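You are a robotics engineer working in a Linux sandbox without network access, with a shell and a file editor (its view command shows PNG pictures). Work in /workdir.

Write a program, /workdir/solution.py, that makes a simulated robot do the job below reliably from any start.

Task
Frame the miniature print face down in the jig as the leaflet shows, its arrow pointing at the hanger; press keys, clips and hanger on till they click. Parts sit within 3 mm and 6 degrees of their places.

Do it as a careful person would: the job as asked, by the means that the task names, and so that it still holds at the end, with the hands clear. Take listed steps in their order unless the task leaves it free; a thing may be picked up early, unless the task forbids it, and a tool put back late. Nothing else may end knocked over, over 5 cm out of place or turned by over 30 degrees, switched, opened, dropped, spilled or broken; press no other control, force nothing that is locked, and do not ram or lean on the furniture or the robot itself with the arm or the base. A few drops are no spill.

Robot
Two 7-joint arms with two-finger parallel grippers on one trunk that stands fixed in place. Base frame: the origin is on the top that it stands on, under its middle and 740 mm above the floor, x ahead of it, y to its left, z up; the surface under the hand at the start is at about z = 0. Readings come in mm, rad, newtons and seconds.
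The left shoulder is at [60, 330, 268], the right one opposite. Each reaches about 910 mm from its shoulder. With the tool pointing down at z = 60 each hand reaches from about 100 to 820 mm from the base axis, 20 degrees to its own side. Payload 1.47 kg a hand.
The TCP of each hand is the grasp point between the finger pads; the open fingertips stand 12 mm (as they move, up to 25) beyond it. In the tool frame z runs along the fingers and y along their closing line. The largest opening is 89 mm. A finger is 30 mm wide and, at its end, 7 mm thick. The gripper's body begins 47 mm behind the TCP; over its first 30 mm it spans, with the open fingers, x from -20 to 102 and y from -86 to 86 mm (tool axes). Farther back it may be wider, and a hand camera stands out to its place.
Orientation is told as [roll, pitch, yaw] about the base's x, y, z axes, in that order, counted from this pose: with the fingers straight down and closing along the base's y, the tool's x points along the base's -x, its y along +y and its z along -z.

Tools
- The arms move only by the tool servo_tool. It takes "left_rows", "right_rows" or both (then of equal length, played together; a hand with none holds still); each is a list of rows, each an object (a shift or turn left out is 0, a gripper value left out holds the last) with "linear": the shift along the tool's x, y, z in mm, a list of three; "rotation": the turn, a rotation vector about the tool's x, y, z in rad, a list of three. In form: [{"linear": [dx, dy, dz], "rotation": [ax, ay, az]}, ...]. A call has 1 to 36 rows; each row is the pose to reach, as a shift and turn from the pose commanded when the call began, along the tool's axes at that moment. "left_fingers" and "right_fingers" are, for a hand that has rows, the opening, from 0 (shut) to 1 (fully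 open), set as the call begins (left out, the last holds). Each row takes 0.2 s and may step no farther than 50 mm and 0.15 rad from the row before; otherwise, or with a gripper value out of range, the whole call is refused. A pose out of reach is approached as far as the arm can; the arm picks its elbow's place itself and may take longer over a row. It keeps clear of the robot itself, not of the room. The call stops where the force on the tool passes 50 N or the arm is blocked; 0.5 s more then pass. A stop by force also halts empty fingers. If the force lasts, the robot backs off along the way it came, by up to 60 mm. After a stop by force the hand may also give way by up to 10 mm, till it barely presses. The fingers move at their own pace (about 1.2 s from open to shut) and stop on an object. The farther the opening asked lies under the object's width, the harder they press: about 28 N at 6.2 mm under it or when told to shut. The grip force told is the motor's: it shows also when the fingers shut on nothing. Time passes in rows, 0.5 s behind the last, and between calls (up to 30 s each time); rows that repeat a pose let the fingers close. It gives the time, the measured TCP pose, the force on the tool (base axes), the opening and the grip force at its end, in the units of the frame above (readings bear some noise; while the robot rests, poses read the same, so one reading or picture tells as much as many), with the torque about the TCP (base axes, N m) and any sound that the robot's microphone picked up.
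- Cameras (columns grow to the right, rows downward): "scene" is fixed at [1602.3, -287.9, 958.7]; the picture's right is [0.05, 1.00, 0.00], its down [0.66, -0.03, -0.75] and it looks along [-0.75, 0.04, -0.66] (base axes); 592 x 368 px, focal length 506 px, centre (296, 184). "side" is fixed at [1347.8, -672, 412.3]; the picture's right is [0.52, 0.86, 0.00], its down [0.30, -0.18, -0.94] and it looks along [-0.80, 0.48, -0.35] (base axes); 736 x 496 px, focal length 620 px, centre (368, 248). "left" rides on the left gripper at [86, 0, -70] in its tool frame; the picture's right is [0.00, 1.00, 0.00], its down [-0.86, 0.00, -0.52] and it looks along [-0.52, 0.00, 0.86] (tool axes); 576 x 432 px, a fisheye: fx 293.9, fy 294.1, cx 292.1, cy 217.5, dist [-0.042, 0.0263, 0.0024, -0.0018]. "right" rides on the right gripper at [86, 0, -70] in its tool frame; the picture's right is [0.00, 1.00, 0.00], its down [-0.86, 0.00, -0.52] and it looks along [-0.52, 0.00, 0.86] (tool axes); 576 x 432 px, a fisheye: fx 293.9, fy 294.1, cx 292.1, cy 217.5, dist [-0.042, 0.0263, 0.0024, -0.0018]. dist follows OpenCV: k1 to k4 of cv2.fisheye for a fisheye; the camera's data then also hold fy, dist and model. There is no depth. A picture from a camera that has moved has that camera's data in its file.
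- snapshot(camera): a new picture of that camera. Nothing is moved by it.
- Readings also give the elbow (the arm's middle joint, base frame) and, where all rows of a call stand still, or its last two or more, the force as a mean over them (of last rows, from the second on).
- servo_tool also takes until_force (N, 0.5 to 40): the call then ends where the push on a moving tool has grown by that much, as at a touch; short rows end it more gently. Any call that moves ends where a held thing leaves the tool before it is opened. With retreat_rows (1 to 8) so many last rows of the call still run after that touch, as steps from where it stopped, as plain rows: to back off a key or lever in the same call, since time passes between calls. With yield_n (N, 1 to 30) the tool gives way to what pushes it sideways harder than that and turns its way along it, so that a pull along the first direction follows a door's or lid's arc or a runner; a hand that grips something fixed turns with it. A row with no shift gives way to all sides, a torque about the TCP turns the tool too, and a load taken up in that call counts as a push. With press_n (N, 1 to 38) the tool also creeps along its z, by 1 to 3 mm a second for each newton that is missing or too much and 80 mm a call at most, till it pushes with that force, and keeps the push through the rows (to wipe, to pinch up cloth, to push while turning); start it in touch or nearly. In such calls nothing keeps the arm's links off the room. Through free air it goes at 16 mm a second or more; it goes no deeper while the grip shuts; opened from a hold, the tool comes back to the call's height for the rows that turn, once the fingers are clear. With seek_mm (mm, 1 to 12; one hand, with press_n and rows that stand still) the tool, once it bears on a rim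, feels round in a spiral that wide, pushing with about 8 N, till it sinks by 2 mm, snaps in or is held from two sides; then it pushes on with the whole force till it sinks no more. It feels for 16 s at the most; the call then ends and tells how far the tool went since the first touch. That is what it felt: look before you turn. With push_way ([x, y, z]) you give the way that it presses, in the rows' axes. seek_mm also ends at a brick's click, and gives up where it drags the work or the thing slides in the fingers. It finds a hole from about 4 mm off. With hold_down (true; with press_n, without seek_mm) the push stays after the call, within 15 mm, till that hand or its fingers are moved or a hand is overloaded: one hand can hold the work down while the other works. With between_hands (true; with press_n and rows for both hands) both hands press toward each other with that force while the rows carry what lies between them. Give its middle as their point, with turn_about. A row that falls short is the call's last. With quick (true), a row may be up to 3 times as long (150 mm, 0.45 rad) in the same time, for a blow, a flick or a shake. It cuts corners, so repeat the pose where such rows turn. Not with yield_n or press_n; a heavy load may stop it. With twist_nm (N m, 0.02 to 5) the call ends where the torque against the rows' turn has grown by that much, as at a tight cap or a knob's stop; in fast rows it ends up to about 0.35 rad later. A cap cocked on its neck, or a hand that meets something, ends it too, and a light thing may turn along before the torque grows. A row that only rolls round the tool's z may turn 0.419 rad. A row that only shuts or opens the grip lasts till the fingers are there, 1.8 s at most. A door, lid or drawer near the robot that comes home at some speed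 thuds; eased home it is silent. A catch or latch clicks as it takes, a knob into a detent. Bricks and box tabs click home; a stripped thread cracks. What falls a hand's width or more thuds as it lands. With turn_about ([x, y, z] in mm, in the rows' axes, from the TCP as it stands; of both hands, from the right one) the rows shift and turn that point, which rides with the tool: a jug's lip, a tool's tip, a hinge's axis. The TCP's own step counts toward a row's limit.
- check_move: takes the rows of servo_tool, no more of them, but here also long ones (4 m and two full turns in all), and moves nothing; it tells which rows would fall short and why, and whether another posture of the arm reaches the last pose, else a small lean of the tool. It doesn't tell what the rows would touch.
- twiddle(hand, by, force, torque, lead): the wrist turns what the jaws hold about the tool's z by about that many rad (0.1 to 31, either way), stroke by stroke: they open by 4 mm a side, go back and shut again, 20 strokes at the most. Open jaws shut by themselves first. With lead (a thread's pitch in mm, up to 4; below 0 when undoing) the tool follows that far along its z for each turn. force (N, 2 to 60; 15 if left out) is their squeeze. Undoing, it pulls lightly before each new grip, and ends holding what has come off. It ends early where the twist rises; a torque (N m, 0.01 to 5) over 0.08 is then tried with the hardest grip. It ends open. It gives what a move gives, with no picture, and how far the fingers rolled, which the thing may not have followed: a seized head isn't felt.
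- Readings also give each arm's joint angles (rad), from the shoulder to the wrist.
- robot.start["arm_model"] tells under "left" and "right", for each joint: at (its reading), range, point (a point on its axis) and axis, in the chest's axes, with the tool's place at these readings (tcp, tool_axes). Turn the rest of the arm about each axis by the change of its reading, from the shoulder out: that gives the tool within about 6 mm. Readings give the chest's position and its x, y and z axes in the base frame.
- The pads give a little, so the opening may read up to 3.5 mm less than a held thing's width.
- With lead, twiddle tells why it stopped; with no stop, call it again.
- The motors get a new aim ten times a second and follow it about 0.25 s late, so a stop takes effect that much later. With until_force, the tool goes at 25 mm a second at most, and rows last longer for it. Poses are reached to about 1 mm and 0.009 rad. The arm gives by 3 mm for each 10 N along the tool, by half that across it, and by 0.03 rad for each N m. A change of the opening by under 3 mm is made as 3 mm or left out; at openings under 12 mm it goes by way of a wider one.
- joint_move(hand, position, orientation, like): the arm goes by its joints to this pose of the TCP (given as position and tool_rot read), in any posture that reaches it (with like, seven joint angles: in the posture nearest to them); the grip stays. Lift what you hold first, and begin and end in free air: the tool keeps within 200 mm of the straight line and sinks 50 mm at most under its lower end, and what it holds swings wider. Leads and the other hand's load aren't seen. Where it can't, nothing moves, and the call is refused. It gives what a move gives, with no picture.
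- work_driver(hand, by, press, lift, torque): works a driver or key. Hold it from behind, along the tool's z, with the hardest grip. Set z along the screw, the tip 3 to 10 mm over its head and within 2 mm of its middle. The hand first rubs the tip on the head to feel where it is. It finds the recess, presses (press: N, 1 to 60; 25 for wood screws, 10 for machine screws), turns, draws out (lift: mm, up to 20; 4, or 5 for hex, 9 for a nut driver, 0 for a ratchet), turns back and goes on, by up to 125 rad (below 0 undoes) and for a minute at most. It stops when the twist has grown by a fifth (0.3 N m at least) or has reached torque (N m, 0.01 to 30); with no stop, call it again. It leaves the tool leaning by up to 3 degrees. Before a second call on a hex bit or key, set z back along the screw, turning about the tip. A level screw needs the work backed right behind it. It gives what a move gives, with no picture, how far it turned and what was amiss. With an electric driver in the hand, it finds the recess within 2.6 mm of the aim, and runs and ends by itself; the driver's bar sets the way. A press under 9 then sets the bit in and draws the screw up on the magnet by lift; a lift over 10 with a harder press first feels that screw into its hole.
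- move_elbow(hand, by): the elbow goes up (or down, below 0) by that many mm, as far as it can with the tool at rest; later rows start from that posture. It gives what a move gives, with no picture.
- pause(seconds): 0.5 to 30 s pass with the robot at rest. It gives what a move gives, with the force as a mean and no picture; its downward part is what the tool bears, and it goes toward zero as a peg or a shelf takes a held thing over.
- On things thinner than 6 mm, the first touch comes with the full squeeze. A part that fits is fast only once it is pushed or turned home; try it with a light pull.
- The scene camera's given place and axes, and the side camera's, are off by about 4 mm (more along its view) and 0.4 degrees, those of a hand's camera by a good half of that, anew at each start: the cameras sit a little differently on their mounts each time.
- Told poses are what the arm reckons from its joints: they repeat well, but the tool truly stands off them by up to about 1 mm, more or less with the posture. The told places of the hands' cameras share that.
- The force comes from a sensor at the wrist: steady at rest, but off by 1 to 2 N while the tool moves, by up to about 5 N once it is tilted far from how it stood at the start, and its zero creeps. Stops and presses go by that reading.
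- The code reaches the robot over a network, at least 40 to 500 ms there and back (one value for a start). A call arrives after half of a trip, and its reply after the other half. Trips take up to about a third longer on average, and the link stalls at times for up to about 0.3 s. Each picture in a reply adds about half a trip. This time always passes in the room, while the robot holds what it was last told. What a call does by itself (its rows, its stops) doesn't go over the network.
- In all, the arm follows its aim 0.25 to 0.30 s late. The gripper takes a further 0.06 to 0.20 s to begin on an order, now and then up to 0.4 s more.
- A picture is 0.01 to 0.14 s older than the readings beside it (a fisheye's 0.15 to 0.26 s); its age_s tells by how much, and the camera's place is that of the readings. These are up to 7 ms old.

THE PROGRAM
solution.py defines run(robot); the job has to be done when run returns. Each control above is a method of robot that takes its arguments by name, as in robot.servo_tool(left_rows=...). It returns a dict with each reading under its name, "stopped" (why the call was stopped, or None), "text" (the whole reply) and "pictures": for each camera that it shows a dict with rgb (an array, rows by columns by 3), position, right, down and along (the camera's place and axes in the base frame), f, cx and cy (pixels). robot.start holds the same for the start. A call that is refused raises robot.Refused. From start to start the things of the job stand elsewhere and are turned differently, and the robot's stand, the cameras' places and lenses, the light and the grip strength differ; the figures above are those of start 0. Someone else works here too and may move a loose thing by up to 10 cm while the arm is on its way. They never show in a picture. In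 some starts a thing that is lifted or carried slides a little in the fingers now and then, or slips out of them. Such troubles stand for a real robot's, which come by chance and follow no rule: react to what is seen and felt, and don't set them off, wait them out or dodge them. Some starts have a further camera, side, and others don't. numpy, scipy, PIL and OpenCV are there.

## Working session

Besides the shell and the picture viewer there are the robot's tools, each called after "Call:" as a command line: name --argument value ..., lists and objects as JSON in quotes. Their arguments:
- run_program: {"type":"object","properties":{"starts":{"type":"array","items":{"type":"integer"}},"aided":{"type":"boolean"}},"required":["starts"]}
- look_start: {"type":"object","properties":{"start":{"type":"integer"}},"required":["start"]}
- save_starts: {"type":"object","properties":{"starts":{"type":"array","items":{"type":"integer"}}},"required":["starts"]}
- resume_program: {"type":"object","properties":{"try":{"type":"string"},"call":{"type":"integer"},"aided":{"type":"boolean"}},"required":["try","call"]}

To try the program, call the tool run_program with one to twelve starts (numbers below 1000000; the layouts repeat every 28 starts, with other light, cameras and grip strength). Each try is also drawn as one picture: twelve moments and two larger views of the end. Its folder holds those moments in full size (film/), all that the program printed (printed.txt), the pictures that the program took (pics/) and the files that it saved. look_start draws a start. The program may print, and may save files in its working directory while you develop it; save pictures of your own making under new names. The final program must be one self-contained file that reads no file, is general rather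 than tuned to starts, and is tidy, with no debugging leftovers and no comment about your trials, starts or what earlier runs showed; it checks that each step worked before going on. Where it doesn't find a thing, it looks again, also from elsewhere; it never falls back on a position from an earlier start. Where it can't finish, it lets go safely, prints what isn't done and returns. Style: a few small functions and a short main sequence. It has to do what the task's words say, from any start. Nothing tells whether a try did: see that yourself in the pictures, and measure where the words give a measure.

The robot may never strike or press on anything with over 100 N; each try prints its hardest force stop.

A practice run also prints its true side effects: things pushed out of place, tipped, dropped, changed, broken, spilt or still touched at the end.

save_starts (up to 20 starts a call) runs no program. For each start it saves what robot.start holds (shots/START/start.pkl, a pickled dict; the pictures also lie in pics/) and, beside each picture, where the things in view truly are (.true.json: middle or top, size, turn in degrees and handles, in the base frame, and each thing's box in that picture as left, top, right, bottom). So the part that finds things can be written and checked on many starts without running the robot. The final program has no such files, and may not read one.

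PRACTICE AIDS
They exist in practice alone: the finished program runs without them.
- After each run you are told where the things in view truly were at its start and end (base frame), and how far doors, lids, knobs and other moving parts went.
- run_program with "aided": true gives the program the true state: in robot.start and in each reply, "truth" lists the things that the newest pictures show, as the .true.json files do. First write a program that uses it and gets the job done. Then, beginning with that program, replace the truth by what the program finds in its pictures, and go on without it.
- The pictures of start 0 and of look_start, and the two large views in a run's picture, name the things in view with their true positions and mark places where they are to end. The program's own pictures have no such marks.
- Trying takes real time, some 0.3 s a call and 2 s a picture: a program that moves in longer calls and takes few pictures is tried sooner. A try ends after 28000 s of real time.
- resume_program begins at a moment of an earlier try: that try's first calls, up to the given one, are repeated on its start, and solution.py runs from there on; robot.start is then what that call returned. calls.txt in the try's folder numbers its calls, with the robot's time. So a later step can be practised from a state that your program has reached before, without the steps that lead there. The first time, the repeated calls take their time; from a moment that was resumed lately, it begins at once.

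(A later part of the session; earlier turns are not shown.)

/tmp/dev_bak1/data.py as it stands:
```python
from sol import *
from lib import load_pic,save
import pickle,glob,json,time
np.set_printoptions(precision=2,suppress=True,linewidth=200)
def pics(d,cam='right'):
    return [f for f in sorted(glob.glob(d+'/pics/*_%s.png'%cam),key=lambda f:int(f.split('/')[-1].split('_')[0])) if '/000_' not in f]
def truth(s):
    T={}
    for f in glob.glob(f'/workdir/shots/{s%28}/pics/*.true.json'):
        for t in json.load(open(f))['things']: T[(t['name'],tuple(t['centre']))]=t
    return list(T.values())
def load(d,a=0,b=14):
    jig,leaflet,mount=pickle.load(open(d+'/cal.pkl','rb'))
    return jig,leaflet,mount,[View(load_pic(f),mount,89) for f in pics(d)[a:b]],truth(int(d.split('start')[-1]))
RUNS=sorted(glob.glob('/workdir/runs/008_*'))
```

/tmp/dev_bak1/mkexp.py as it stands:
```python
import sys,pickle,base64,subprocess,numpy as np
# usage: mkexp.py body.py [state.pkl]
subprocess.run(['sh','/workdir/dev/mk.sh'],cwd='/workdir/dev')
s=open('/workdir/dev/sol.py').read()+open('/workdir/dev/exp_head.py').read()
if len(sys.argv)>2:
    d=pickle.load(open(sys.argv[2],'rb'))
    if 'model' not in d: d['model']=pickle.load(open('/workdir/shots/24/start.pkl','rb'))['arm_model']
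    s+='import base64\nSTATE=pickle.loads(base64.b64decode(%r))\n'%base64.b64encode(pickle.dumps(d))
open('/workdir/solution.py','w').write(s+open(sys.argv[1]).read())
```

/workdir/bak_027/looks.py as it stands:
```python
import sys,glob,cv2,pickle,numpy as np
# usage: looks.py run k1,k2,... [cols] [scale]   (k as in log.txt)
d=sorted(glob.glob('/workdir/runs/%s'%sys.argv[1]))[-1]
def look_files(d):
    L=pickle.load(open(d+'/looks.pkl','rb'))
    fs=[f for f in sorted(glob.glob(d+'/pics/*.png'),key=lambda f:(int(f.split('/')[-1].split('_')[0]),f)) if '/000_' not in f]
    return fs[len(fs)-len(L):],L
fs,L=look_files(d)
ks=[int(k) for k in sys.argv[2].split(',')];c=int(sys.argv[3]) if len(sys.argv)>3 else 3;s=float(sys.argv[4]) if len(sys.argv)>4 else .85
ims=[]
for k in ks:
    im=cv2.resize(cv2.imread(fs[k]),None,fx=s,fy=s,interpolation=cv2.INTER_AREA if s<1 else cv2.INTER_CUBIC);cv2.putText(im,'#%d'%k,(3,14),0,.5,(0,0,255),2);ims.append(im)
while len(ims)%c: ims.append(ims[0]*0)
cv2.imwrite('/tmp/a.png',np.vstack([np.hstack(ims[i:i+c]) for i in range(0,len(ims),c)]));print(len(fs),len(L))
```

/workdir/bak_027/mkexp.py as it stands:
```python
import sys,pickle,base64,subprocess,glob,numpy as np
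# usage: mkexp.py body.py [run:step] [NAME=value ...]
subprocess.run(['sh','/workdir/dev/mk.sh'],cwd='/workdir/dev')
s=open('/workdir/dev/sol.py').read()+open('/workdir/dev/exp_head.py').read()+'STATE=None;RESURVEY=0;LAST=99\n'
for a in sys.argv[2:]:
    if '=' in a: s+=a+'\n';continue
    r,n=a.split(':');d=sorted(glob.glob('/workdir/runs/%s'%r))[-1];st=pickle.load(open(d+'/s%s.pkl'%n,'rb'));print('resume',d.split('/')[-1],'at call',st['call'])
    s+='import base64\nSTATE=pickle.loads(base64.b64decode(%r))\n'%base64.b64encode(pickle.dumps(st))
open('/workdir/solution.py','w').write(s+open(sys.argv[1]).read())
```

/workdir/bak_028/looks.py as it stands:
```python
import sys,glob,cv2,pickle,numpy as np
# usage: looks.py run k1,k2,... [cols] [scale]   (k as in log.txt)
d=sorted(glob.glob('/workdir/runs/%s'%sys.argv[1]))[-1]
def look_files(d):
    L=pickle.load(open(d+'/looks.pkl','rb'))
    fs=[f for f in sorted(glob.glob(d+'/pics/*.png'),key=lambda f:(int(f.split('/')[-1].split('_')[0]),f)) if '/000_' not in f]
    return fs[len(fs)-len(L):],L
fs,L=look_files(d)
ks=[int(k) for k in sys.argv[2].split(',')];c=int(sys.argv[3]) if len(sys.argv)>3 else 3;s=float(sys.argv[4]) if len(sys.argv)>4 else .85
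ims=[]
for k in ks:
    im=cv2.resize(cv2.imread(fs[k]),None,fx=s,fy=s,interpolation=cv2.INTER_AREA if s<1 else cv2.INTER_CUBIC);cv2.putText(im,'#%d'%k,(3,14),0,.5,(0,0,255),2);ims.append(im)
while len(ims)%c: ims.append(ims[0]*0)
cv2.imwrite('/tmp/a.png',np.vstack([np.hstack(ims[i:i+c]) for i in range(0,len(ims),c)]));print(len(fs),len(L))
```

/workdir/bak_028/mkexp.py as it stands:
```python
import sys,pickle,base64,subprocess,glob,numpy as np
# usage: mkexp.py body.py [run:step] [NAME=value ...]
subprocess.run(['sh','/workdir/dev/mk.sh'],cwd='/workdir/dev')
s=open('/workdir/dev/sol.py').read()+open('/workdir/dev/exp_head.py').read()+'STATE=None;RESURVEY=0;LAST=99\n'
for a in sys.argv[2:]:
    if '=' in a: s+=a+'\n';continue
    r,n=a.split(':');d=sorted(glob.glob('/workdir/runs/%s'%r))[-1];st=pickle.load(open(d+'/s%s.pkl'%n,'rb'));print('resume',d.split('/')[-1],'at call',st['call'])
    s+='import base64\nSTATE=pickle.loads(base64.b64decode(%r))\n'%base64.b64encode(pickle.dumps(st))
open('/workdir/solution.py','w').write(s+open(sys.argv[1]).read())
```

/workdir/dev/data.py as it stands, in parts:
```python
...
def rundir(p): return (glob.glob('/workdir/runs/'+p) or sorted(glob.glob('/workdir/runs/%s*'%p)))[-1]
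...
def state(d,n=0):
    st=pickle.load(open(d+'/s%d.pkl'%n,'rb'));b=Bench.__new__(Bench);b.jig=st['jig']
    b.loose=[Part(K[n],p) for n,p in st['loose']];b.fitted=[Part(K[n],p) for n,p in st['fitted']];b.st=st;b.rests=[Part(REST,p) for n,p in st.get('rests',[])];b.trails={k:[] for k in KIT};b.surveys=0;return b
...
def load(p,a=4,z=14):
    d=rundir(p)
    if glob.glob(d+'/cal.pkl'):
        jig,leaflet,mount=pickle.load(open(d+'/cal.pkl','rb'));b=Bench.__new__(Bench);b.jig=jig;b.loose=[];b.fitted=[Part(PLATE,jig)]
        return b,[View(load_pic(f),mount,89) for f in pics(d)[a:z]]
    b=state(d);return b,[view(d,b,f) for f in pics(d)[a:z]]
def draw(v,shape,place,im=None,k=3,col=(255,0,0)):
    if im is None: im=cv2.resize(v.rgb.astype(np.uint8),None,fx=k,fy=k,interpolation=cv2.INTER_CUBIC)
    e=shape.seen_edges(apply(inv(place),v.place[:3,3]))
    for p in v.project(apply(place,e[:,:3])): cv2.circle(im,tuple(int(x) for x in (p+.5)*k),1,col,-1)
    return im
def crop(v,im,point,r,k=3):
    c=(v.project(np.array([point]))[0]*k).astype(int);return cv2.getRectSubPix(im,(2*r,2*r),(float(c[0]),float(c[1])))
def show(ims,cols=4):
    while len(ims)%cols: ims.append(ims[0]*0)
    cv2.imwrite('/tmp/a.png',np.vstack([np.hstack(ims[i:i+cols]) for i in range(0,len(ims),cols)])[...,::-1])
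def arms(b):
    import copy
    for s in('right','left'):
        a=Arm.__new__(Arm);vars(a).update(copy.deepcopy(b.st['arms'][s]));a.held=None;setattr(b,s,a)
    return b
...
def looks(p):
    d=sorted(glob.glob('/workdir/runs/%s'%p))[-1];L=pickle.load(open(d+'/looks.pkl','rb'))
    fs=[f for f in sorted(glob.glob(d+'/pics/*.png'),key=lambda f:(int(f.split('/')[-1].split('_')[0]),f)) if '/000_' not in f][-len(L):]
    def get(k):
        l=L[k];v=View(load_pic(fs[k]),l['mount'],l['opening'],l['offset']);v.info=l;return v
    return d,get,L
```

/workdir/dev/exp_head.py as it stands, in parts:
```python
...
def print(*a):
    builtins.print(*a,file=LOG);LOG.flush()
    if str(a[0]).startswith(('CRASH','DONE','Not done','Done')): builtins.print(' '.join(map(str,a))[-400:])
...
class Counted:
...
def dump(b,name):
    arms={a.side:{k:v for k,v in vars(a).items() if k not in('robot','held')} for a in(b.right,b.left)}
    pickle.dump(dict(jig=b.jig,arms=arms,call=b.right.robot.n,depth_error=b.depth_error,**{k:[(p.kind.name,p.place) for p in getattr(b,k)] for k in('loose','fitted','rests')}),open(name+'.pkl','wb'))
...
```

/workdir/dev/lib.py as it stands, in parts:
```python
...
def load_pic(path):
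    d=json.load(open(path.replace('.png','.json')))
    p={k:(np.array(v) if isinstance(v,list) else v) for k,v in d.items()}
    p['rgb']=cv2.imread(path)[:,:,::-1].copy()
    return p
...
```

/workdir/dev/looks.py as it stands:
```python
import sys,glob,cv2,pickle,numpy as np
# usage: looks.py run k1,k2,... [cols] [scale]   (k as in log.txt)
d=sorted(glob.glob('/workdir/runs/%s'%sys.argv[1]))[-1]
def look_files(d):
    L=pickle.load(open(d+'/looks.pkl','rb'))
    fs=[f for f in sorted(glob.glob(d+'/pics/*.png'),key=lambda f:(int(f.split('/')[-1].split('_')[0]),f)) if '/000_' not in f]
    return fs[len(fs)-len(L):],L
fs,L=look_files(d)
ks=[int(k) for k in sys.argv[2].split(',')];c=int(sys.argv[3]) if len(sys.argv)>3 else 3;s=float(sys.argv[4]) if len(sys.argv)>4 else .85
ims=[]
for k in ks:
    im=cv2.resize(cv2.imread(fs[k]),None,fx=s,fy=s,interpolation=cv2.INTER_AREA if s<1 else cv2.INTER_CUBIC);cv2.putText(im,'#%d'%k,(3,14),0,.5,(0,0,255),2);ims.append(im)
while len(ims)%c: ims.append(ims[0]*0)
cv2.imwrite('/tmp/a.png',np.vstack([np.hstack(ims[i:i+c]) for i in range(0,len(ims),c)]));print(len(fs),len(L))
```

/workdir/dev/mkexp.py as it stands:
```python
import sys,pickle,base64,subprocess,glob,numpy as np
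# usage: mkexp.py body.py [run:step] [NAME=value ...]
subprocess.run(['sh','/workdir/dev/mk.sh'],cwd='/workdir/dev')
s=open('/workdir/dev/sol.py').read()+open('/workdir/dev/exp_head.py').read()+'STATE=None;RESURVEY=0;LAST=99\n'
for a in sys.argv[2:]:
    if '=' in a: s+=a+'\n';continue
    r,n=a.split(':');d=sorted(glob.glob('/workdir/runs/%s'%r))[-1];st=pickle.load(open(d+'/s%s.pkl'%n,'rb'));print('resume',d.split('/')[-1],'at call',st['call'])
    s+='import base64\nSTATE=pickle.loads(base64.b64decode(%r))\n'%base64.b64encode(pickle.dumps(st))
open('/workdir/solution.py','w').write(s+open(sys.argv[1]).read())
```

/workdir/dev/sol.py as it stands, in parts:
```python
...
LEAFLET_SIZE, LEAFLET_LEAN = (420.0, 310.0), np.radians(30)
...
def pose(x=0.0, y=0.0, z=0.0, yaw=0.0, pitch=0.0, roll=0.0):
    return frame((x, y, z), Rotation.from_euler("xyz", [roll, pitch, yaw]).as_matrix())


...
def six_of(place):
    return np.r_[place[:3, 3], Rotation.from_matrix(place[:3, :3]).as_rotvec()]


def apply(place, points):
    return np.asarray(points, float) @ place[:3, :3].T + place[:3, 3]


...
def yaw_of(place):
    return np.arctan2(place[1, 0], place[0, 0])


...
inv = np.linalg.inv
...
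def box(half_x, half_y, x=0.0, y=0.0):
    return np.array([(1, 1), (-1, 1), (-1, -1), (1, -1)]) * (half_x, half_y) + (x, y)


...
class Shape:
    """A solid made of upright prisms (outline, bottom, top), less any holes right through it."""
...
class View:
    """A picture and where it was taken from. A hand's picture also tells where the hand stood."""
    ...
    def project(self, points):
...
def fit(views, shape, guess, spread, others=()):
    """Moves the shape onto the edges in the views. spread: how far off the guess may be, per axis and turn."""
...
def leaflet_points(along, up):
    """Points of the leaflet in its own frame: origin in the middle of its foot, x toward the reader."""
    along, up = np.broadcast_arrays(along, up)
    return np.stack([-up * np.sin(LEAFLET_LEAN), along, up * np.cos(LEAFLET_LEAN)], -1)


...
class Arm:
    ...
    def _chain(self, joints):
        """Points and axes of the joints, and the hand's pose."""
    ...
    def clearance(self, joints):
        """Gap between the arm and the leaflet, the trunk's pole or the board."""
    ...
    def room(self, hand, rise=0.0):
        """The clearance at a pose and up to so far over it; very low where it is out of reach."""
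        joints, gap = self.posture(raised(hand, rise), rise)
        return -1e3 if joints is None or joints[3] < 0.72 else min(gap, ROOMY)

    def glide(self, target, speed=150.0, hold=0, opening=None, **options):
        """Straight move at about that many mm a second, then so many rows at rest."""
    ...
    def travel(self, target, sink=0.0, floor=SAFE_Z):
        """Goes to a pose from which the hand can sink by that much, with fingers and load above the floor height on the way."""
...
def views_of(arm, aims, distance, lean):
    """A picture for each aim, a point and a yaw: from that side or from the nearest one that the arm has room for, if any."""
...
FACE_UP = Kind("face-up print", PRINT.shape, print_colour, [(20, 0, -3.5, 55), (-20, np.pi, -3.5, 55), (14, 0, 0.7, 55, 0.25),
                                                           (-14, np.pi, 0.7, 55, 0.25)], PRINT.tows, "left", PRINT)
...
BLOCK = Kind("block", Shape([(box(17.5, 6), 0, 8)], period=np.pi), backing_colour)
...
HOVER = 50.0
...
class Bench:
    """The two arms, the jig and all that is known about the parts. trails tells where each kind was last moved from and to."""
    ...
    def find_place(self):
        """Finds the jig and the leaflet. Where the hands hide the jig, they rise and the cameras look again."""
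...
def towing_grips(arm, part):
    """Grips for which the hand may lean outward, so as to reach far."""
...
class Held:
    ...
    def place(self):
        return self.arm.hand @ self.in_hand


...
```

```bash
cd /workdir/dev; cat > t.py <<'EOF'
from data import *
from multiprocessing import Pool
def job(s):
    ds=[d for d in sorted(glob.glob('/workdir/runs/0[2-9]*_start%d'%s)) if glob.glob(d+'/s0.pkl') and d.split('/')[-1]>'023']
    if not ds: return '%d none'%s
    corners=[apply(pickle.load(open(d+'/s0.pkl','rb'))['arms']['right']['leaflet'],leaflet_points(210.,310.))[:2].round() for d in ds]
    b=arms(state(ds[-1],0));arm=b.right;o=[]
    for part in b.loose:
        if part.kind in(BLOCK,FACE_UP): continue
        best=-999
        for g in towing_grips(arm,part):
            best=max(best,arm.room(part.place@g.hand,HOVER))
            if best>12: break
        if best<=12: o.append('%s %.0f@%.0f'%(part.kind.name,best,np.hypot(*(part.place[:2,3]-arm.shoulder[:2]))))
    return '%d %s %s'%(s,' '.join(map(str,corners)),'; '.join(o))
with Pool(2) as P: print('\n'.join(P.map(job,range(28))))
EOF
python3 t.py; grep -l -i 'lean' ../runs/*/printed.txt ../runs/*/log.txt | head; grep -ih 'lean' ../runs/013*/printed.txt ../runs/012*/printed.txt | head -5 | cut -c1-400
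```

```text
0 [ 194. -425.] 
1 [ 203. -372.] [ 203. -372.] 
2 [ 135. -360.] [ 135. -360.] mat 11@609; key -1@837
3 [ 171. -414.] 
4 [ 163. -355.] [ 163. -355.] 
5 [ 140. -346.] short rail 11@727; mat 10@610
6 [ 149. -378.] 
7 [ 101. -407.] [ 101. -407.] 
8 [ 158. -405.] [ 158. -405.] 
9 [ 204. -372.] [ 204. -372.] 
10 [ 105. -452.] 
11 [ 152. -341.] [ 152. -341.] 
12 [ 125. -387.] 
13 [ 143. -367.] [ 143. -367.] 
14 [ 182. -367.] 
15 [ 167. -400.] 
16 [ 165. -380.] 
17 [ 139. -369.] 
18 [ 140. -379.] 
19 [ 142. -340.] clip -999@824
20 [ 150. -378.] 
21 [ 127. -396.] 
22 [ 213. -403.] 
23 [ 223. -401.] 
24 none
25 [ 108. -445.] 
26 [ 113. -417.] 
27 [ 159. -339.] 
../runs/007_start24/printed.txt
../runs/009_start13/printed.txt
../runs/024_start11/log.txt
../runs/024_start5/log.txt
../runs/027_start0/log.txt
```

```bash
cd /workdir/runs; grep -ih 'lean' 007_start24/printed.txt 009_start13/printed.txt 024_start11/log.txt 024_start5/log.txt 027_start0/log.txt | cut -c1-330 | head -12; grep -B6 -A3 -i 'lean' 027_start0/log.txt | cut -c1-200 | head -30; ls -d 01[1-4]*; tail -25 013*/printed.txt | cut -c1-220 | head -60
```

```text
 r [450. -79. 160.] err [ 1.1 -0.5  1.3] [-2. -6. -1.] F [-0.1, 0.3, 0.9] w 70.5 0.2 t 40.0 4.0 ['the right forearm leant on something, up to 20 N']
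grip r [450. -79. 160.] err [ 0.6 -0.5  0.9] [ 1. -4. -4.] F [-0.9, 1.6, 1.0] w 54.9 17.8 t 42.2 5.7 ['the right forearm leant on something, up to 27 N']
open l [450. -41. 200.] err [ 0.  -0.2  0. ] [ 0.  0. -2.] F [0.0, -0.4, 0.1] w 68.1 0.1 t 44.3 6.4 ['the right forearm leant on something, up to 17 N']
 l [450.  39. 200.] err [-0.1 -0.1 -0.2] [-0.  0. -2.] F [-0.1, -0.7, 0.1] w 68.1 0.0 t 46.0 5.2 ['the right forearm leant on something, up to 14 N']
jm l [350. 350. 350.] err [-0.2 -0.1  0. ] [-0. -2. -1.] F [0.3, -0.2, 0.3] w 68.1 0.1 t 48.5 8.5 ['the right forearm leant on something, up to 20 N']
jm r [ 450. -200.  200.] err [-0.1  0.1 -1.1] [ 0.  3. -4.] F [-0.7, 0.0, 0.1] w 54.9 17.5 t 51.8 6.2 ['the right forearm leant on something, up to 10 N']
   !! ['the right upper arm leant on something, up to 38 N', 'hardest press of base, trunk or arm so far: 38 N']
   !! ["right joints allow a turn about the tool's z of: [4.538, -1.396]", 'the right upper arm leant on something, up to 36 N', 'hardest press of base, trunk or arm so far: 38 N']
   !! ["right joints allow a turn about the tool's z of: [4.538, -1.396]", 'the right upper arm leant on something, up to 48 N', 'hardest press of base, trunk or arm so far: 48 N']
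   !! ["right joints allow a turn about the tool's z of: [4.538, -1.396]", 'the right upper arm leant on something, up to 55 N', 'hardest press of base, trunk or arm so far: 55 N', 'stops so far: 1', 'stopped in row 3 (right hand): the arm was blocked (upper arm on something outside); the commanded pose is now']
   !! ["right joints allow a turn about the tool's z of: [4.538, -1.396]", 'the right upper arm leant on something, up to 50 N', 'hardest press of base, trunk or arm so far: 55 N', 'stops so far: 1']
   !! ["right joints allow a turn about the tool's z of: [4.538, -1.571]", 'the right upper arm leant on something, up to 47 N', 'hardest press of base, trunk or arm so far: 55 N', 'stops so far: 1']
   #52
  pick fallen key support 0.90 [-0.08 -0.1   0.07  0.01] cost 0.8 tilt 0.0 width 18 twist 0.045
  grip 18.7 28.7 [-0.14 -0.09  0.7 ] twist 0.009
   #53
  held  0.65 [-0.38 -0.02 -0.12  0.   -0.54 -0.04] 0.66 [-0.31 -0.13 -0.29  0.   -2.11  0.07]
  refused it found no way there; nothing moved [ 0.53  0.24  0.03  2.01 -0.01  0.89 -2.54] [ 0.84  0.14  0.    2.44 -1.95  0.82  2.57]
   !! ['the right forearm leant on something, up to 19 N']
  tipped [482.3 -38.4  38. ] [ 0.58  0.97  0.47  2.21  0.95 -1.42 -0.26] 8.954698783188448
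   #54
   #55
011_start24
012_start13
013_start13
014_start24
refused it found no way there; nothing moved
```

```bash
cd /workdir/dev; cat > t.py <<'EOF'
from data import *
ims=[]
for p in('029_start19','028_start2'):
    d=rundir(p);b=arms(state(d,0));arm=b.right
    for cam in('scene','side'):
        f=d+'/pics/000_%s.png'%cam
        if not glob.glob(f): f='/workdir/shots/%s/pics/000_%s.png'%(p.split('start')[1],cam)
        if not glob.glob(f): continue
        v=View(load_pic(f));im=cv2.resize(v.rgb.astype(np.uint8),None,fx=3,fy=3,interpolation=cv2.INTER_CUBIC)
        for q in v.project(apply(arm.leaflet,leaflet_points(np.array([-210,210,-210,210.]),np.array([0,0,310,310.])))): cv2.circle(im,tuple(int(x) for x in (q+.5)*3),3,(255,0,0),-1)
        ims.append(crop(v,im,arm.shoulder+(60,0,-40),240))
show(ims,len(ims))
EOF
python3 t.py
```

```text
(no output)
```

View /tmp/a.png

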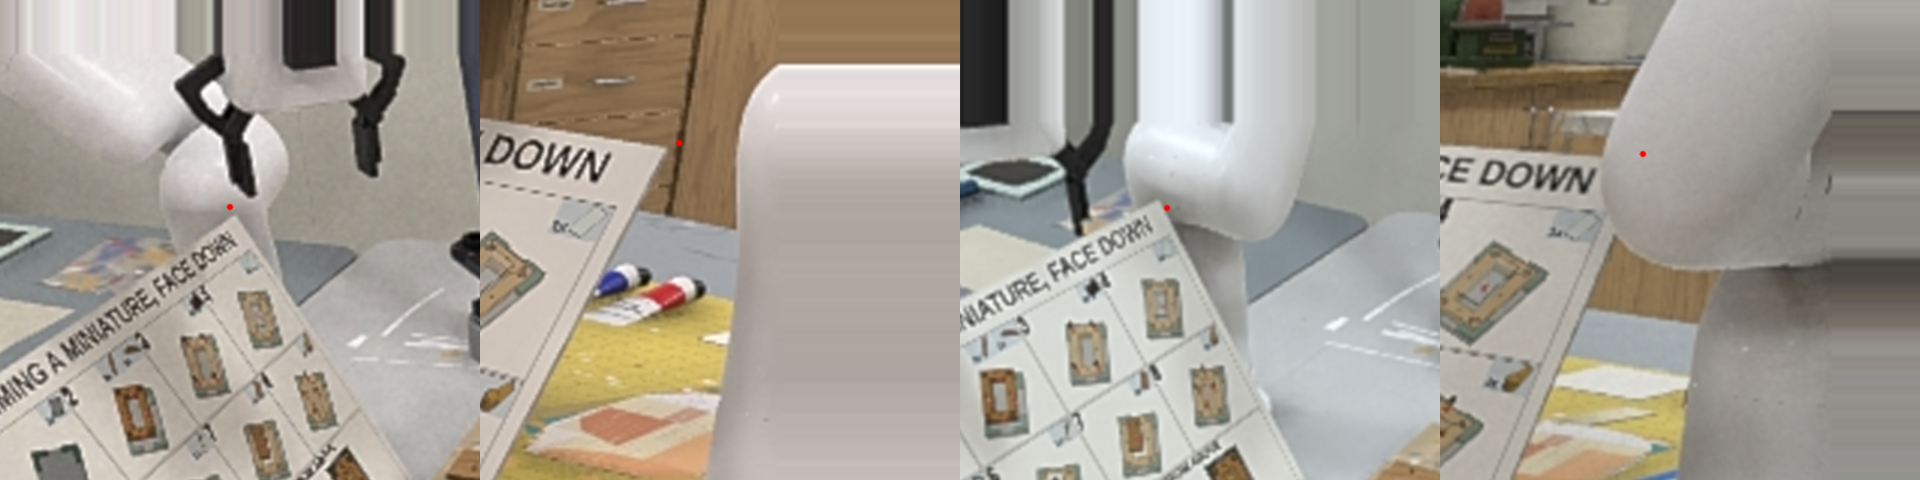

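```bash
cd /workdir/dev; cat > t.py <<'EOF'
from data import *
d,get,L=looks('029_start19');b=arms(state(d,0));arm=b.right;ims=[]
share=np.linspace(0,1,25);P=np.vstack([leaflet_points(210*(2*share-1),up) for up in(0,310)]+[leaflet_points(a,310*share) for a in(-210,210)])
for k in (0,1,2,3,4,5,12,13):
    v=get(k);im=v.rgb.astype(np.uint8).copy()
    for q in v.project(apply(arm.leaflet,P)): cv2.circle(im,tuple(int(round(x)) for x in q),1,(255,0,0),-1)
    ims.append(cv2.resize(im,None,fx=.8,fy=.8,interpolation=cv2.INTER_AREA))
show(ims,4)
EOF
python3 t.py
```

```text
(no output)
```

View /tmp/a.png

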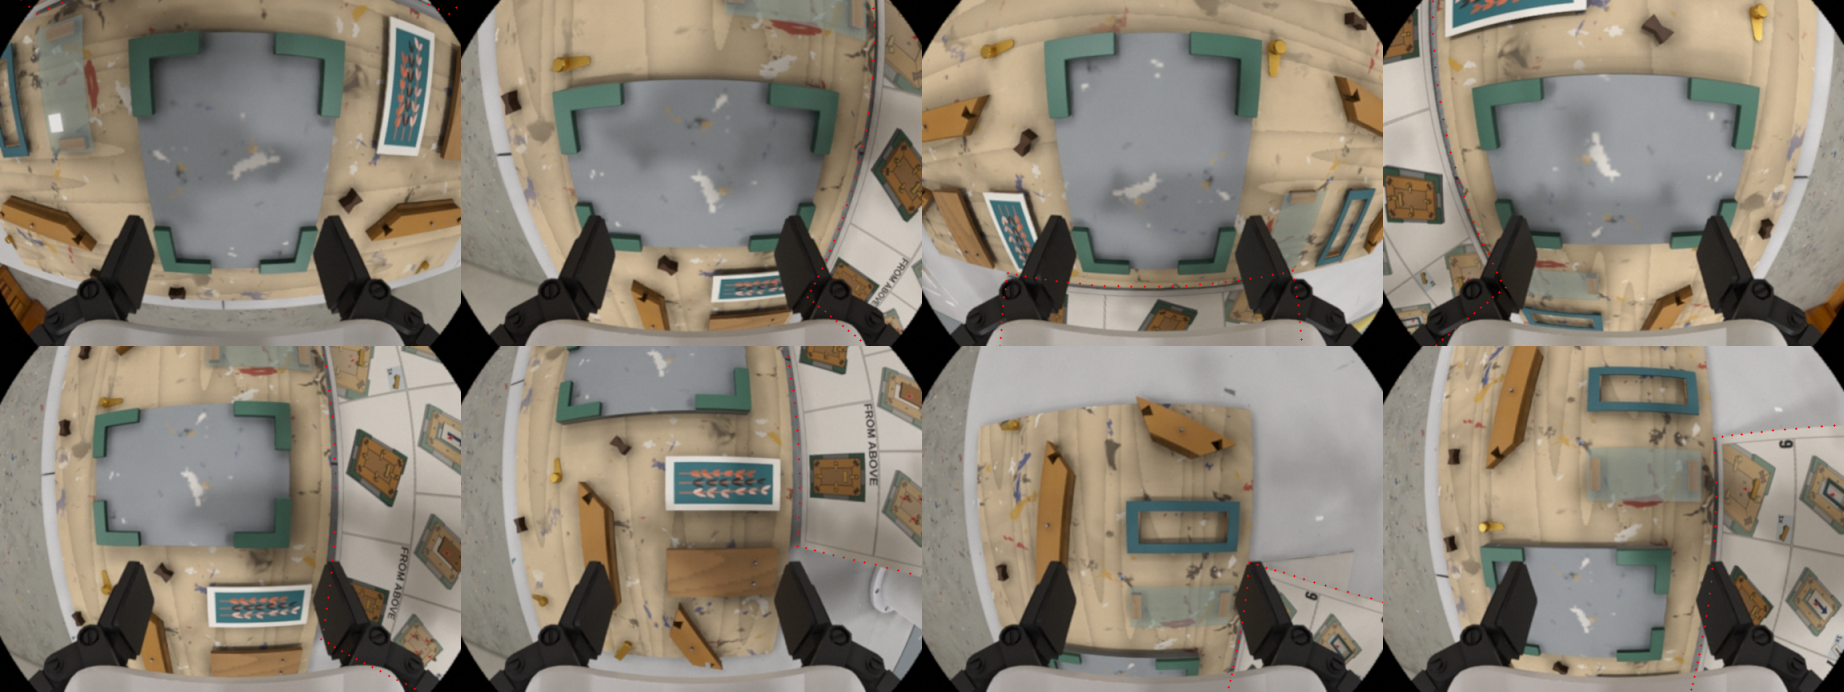

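```bash
cd /workdir/dev; cat > e_reach.py <<'EOF'
def run(robot):
    robot=Counted(robot);b=Bench(robot);b.find_place();arm=b.right;dump(b,'s0')
    pt=apply(arm.leaflet,leaflet_points(210.,220.))
    vs=views_of(arm,[(pt,yaw_of(arm.leaflet)+t) for t in(0.1,0.7,1.3)],260,0.5);print('views',len(vs))
    corner=apply(arm.leaflet,leaflet_points(210.,310.));bearing=np.arctan2(*(corner-arm.shoulder)[1::-1]);out=[]
    import __main__
    for twist,side,tilt in((-1.5,0,1.0),(-1.0,-.08,.9),(0,-.08,.7),(-1.75,0,1.0)):
        globals()['TWISTS']=(twist,)
        def hand(r): return pose(*(arm.shoulder[:2]+r*np.array([np.cos(bearing+side),np.sin(bearing+side)])),75,bearing+side-.15,-tilt)
        r=600
        while r<900 and arm.room(hand(r+10))>9: r+=10
        try: arm.travel(hand(r))
        except Trouble as e: print(e);continue
        while r<900:
            r+=7;arm.glide(hand(r),speed=20,hold=1);lean='leant' in arm.text
            out.append((twist,r,lean,arm.joints));print('reach',twist,r,'%.1f'%arm.clearance(arm.joints),arm.joints,lean)
            if lean or arm.stopped or arm.clearance(arm.joints)<-22: break
        arm.glide(hand(r-150),speed=100)
        pickle.dump(out,open('reach.pkl','wb'))
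    print('DONE')
EOF
python3 mkexp.py e_reach.py
```

```text
(no output)
```

Call:
run_program --starts '[19,11,2]'

```text
start 19: the program ran to its end; ended at 170 s after 92 calls; force stops 0; side effects: none; picture: runs/030_start19/film.png
truly, at the start (base frame, mm): short frame rail middle [719.0, -556.0, 21.0], turned 20.0 degrees; long frame rail middle [750.0, -393.0, 21.0], turned 126.0 degrees; short frame rail middle [255.0, -48.0, 21.0], turned -16.0 degrees; long frame rail middle [405.0, -55.0, 21.0], turned 135.0 degrees; clear pane middle [580.0, -424.0, 18.0], turned 135.0 degrees; window mat middle [647.0, -491.0, 18.0], turned 135.0 degrees; miniature print middle [368.0, -212.0, 18.0], turned 135.0 degrees; backing board middle [301.0, -145.0, 23.0], turned 135.0 degrees; butterfly key middle [767.0, -283.0, 16.0], turned 89.0 degrees; butterfly key middle [699.0, -194.0, 16.0], turned 99.0 degrees; butterfly key middle [475.0, -165.0, 16.0], turned 139.0 degrees; butterfly key middle [519.0, 2.0, 16.0], turned 103.0 degrees; brass clip middle [884.0, -431.0, 15.0], turned -49.0 degrees; brass clip middle [666.0, -260.0, 15.0], turned 135.0 degrees; brass clip middle [438.0, 73.0, 15.0], turned -53.0 degrees; brass clip middle [520.0, -90.0, 15.0], turned -129.0 degrees
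truly, at the end (base frame, mm): short frame rail middle [719.0, -556.0, 21.0], turned 20.0 degrees; long frame rail middle [735.0, -461.0, 21.0], turned 124.0 degrees; short frame rail middle [255.0, -48.0, 21.0], turned -16.0 degrees; long frame rail middle [405.0, -55.0, 21.0], turned 135.0 degrees; clear pane middle [580.0, -424.0, 18.0], turned 135.0 degrees; window mat middle [647.0, -491.0, 18.0], turned 135.0 degrees; miniature print middle [368.0, -212.0, 18.0], turned 135.0 degrees; backing board middle [301.0, -145.0, 23.0], turned 135.0 degrees; butterfly key middle [767.0, -283.0, 16.0], turned 89.0 degrees; butterfly key middle [699.0, -194.0, 16.0], turned 99.0 degrees; butterfly key middle [475.0, -165.0, 16.0], turned 139.0 degrees; butterfly key middle [519.0, 2.0, 16.0], turned 103.0 degrees; brass clip middle [884.0, -431.0, 15.0], turned -49.0 degrees; brass clip middle [666.0, -260.0, 15.0], turned 135.0 degrees; brass clip middle [438.0, 73.0, 15.0], turned -53.0 degrees; brass clip middle [520.0, -90.0, 15.0], turned -129.0 degrees
DONE

start 11: the program ran to its end; ended at 120 s after 77 calls; force stops 0; side effects: none; picture: runs/030_start11/film.png
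truly, at the start (base frame, mm): short frame rail middle [751.0, -561.0, 21.0], turned 131.0 degrees; long frame rail middle [737.0, -387.0, 21.0], turned 135.0 degrees; short frame rail middle [239.0, -97.0, 21.0], turned -135.0 degrees; long frame rail middle [371.0, -28.0, 21.0], turned -39.0 degrees; clear pane middle [580.0, -424.0, 18.0], turned 135.0 degrees; window mat middle [647.0, -491.0, 18.0], turned 135.0 degrees; miniature print middle [368.0, -212.0, 20.0], turned 135.0 degrees; backing board middle [340.0, -185.0, 23.0], turned 31.0 degrees; butterfly key middle [667.0, -213.0, 16.0], turned -139.0 degrees; butterfly key middle [658.0, -298.0, 16.0], turned -11.0 degrees; butterfly key middle [613.0, -114.0, 16.0], turned 6.0 degrees; butterfly key middle [288.0, -23.0, 16.0], turned 103.0 degrees; brass clip middle [618.0, -338.0, 15.0], turned 89.0 degrees; brass clip middle [715.0, -246.0, 15.0], turned 5.0 degrees; brass clip middle [515.0, -38.0, 15.0], turned -102.0 degrees; brass clip middle [483.0, 7.0, 15.0], turned 16.0 degrees
truly, at the end (base frame, mm): short frame rail middle [751.0, -561.0, 21.0], turned 131.0 degrees; long frame rail middle [737.0, -387.0, 21.0], turned 135.0 degrees; short frame rail middle [239.0, -97.0, 21.0], turned -135.0 degrees; long frame rail middle [371.0, -28.0, 21.0], turned -39.0 degrees; clear pane middle [580.0, -424.0, 18.0], turned 135.0 degrees; window mat middle [647.0, -491.0, 18.0], turned 135.0 degrees; miniature print middle [368.0, -212.0, 20.0], turned 135.0 degrees; backing board middle [340.0, -185.0, 23.0], turned 31.0 degrees; butterfly key middle [667.0, -213.0, 16.0], turned -139.0 degrees; butterfly key middle [658.0, -298.0, 16.0], turned -11.0 degrees; butterfly key middle [613.0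, -114.0, 16.0], turned 6.0 degrees; butterfly key middle [288.0, -23.0, 16.0], turned 103.0 degrees; brass clip middle [618.0, -338.0, 15.0], turned 89.0 degrees; brass clip middle [715.0, -246.0, 15.0], turned 5.0 degrees; brass clip middle [515.0, -38.0, 15.0], turned -102.0 degrees; brass clip middle [483.0, 7.0, 15.0], turned 16.0 degrees
DONE

start 2: the program ran to its end; ended at 32 s after 23 calls; force stops 0; side effects: none; picture: runs/030_start2/film.png
truly, at the start (base frame, mm): short frame rail middle [738.0, -546.0, 21.0], turned 37.0 degrees; long frame rail middle [786.0, -417.0, 21.0], turned -34.0 degrees; short frame rail middle [259.0, -9.0, 21.0], turned 48.0 degrees; long frame rail middle [405.0, -55.0, 21.0], turned 135.0 degrees; clear pane middle [580.0, -424.0, 18.0], turned 135.0 degrees; window mat middle [647.0, -491.0, 18.0], turned 135.0 degrees; miniature print middle [368.0, -212.0, 18.0], turned 135.0 degrees; backing board middle [301.0, -145.0, 23.0], turned 135.0 degrees; butterfly key middle [763.0, -283.0, 16.0], turned 120.0 degrees; butterfly key middle [893.0, -413.0, 16.0], turned 57.0 degrees; butterfly key middle [477.0, -63.0, 16.0], turned -63.0 degrees; butterfly key middle [369.0, -92.0, 16.0], turned -38.0 degrees; brass clip middle [667.0, -316.0, 15.0], turned 62.0 degrees; brass clip middle [660.0, -391.0, 15.0], turned -134.0 degrees; brass clip middle [602.0, -96.0, 15.0], turned -136.0 degrees; brass clip middle [522.0, -127.0, 15.0], turned -45.0 degrees
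truly, at the end (base frame, mm): short frame rail middle [738.0, -546.0, 21.0], turned 37.0 degrees; long frame rail middle [786.0, -417.0, 21.0], turned -34.0 degrees; short frame rail middle [259.0, -9.0, 21.0], turned 48.0 degrees; long frame rail middle [405.0, -55.0, 21.0], turned 135.0 degrees; clear pane middle [580.0, -424.0, 18.0], turned 135.0 degrees; window mat middle [647.0, -491.0, 18.0], turned 135.0 degrees; miniature print middle [368.0, -212.0, 18.0], turned 135.0 degrees; backing board middle [301.0, -145.0, 23.0], turned 135.0 degrees; butterfly key middle [763.0, -283.0, 16.0], turned 120.0 degrees; butterfly key middle [893.0, -413.0, 16.0], turned 57.0 degrees; butterfly key middle [477.0, -63.0, 16.0], turned -63.0 degrees; butterfly key middle [369.0, -92.0, 16.0], turned -38.0 degrees; brass clip middle [667.0, -316.0, 15.0], turned 62.0 degrees; brass clip middle [660.0, -391.0, 15.0], turned -134.0 degrees; brass clip middle [602.0, -96.0, 15.0], turned -136.0 degrees; brass clip middle [522.0, -127.0, 15.0], turned -45.0 degrees
DONE
```

```bash
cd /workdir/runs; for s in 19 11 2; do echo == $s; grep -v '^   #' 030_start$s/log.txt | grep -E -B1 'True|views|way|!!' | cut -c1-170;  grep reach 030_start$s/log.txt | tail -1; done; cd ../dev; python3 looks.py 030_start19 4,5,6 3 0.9
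```

```text
== 19
views 3
--
reach 0 817 -17.1 [-0.28  1.08  0.11  1.11 -0.57  0.29  0.58] False
   !! ['the right upper arm leant on something, up to 6 N']
reach 0 824 -19.1 [-0.28  1.11  0.12  1.06 -0.56  0.32  0.56] True
   !! ['the right upper arm leant on something, up to 6 N']
no clear way for the right arm
reach 0 824 -19.1 [-0.28  1.11  0.12  1.06 -0.56  0.32  0.56] True
== 11
views 3
--
reach 0 825 -15.9 [-0.19  1.11 -0.02  1.07 -0.31  0.28  0.42] False
   !! ['the right upper arm leant on something, up to 12 N']
reach 0 832 -18.7 [-0.2   1.15 -0.01  1.   -0.3   0.31  0.41] True
   !! ['the right upper arm leant on something, up to 12 N']
no clear way for the right arm
reach 0 832 -18.7 [-0.2   1.15 -0.01  1.   -0.3   0.31  0.41] True
== 2
views 3
no clear way for the right arm
no clear way for the right arm
no clear way for the right arm
no clear way for the right arm
7 7
```

View /tmp/a.png

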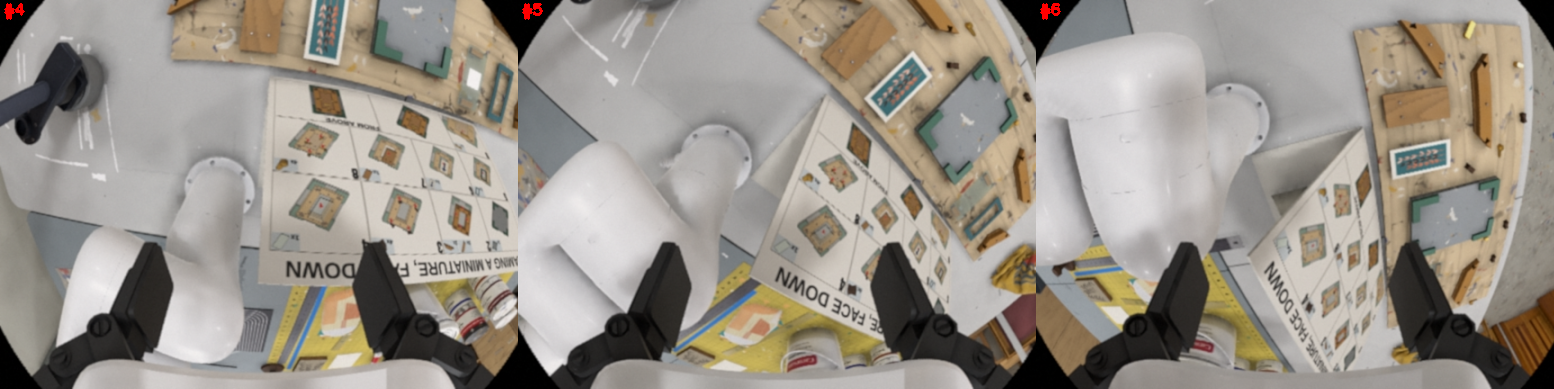

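```bash
cd /workdir/dev; cat > t.py <<'EOF'
from data import *
SLAB=Shape([(box(155,210),-2,0)],spacing=5)
LINK=pose(*leaflet_points(0.,155.),pitch=np.pi/2-LEAFLET_LEAN)
ims=[]
for s in(19,11,2):
    d,get,L=looks('030_start%d'%s);b=arms(state(d,0));arm=b.right;vs=[get(k) for k in(4,5,6)]
    g=arm.leaflet@LINK;f=fit(vs,SLAB,g,(6,10,10,.02,.02,.03));f=fit(vs,SLAB,f.place,(3,3,3,.01,.01,.01));new=f.place@inv(LINK)
    c=lambda l:apply(l,leaflet_points(210.,310.))
    print(s,'%.2f'%f.support,six_of(inv(arm.leaflet)@new)*S,c(arm.leaflet),c(new))
    for sub in([0,1],[0,2],[1,2]): print('   ',c(fit([vs[k] for k in sub],SLAB,g,(6,10,10,.02,.02,.03)).place@inv(LINK)))
    if s!=2: ims+=[crop(v,draw(v,SLAB,f.place,k=2),apply(new,leaflet_points(180.,240.)),200,2) for v in vs[:2]]
    if glob.glob(d+'/reach.pkl'):
        R=pickle.load(open(d+'/reach.pkl','rb'));old=arm.leaflet
        for tw in sorted({r[0] for r in R}):
            _,r,lean,j=[r for r in R if r[0]==tw][-1];arm.leaflet=old;a=arm.clearance(j);arm.leaflet=new
            P,A,_=arm._chain(j);v=c(new)-P[0]
            print('  twist',tw,'r',r,lean,j,'old %.1f new %.1f'%(a,arm.clearance(j)),'corner in link (side, fwd, up)',np.array([v@A[1],v@np.cross(A[1],A[2]),v@A[2]]))
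show(ims,4)
EOF
python3 t.py
```

```text
19 0.76 [ 0.28 -0.51 -4.55  0.23  0.54 -0.31] [ 141.99 -339.73  268.47] [ 145.27 -337.41  266.2 ]
    [ 145.62 -336.78  266.86]
    [ 144.94 -337.35  265.84]
    [ 145.03 -338.45  265.17]
  twist -1.5 r 868 False [ 0.33  1.76 -1.55  0.71  1.95  0.43 -0.31] old -27.3 new -27.7 corner in link (side, fwd, up) [-34.45 -13.42  77.09]
  twist -1.0 r 844 False [ 0.3   1.46 -0.99  0.93  1.52  0.32 -0.49] old -22.2 new -22.9 corner in link (side, fwd, up) [-32.48  10.13  78.44]
  twist 0 r 824 True [-0.28  1.11  0.12  1.06 -0.56  0.32  0.56] old -19.1 new -15.0 corner in link (side, fwd, up) [16.08 38.57 74.6 ]
11 0.79 [-7.52 -1.74 -5.01  0.34  0.58  0.41] [ 151.99 -341.29  268.47] [ 150.32 -348.79  266.25]
    [ 150.25 -348.7   266.29]
    [ 150.24 -348.72  266.16]
    [ 150.2  -349.13  265.76]
  twist -1.5 r 870 False [ 0.3   1.76 -1.54  0.68  1.9   0.42 -0.28] old -24.3 new -17.2 corner in link (side, fwd, up) [-44.94 -13.47  79.19]
  twist -1.0 r 859 False [ 0.23  1.54 -1.07  0.78  1.44  0.36 -0.33] old -25.4 new -18.0 corner in link (side, fwd, up) [-39.04   4.47  83.24]
  twist 0 r 832 True [-0.2   1.15 -0.01  1.   -0.3   0.31  0.41] old -18.7 new -17.4 corner in link (side, fwd, up) [-0.84 39.43 83.17]
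2 0.81 [-6.73 -0.35 -4.14  0.09  0.77  0.39] [ 135.34 -359.85  268.47] [ 133.33 -364.29  266.73]
    [ 133.52 -364.04  267.03]
    [ 132.97 -364.32  266.5 ]
    [ 132.83 -366.01  265.01]
```

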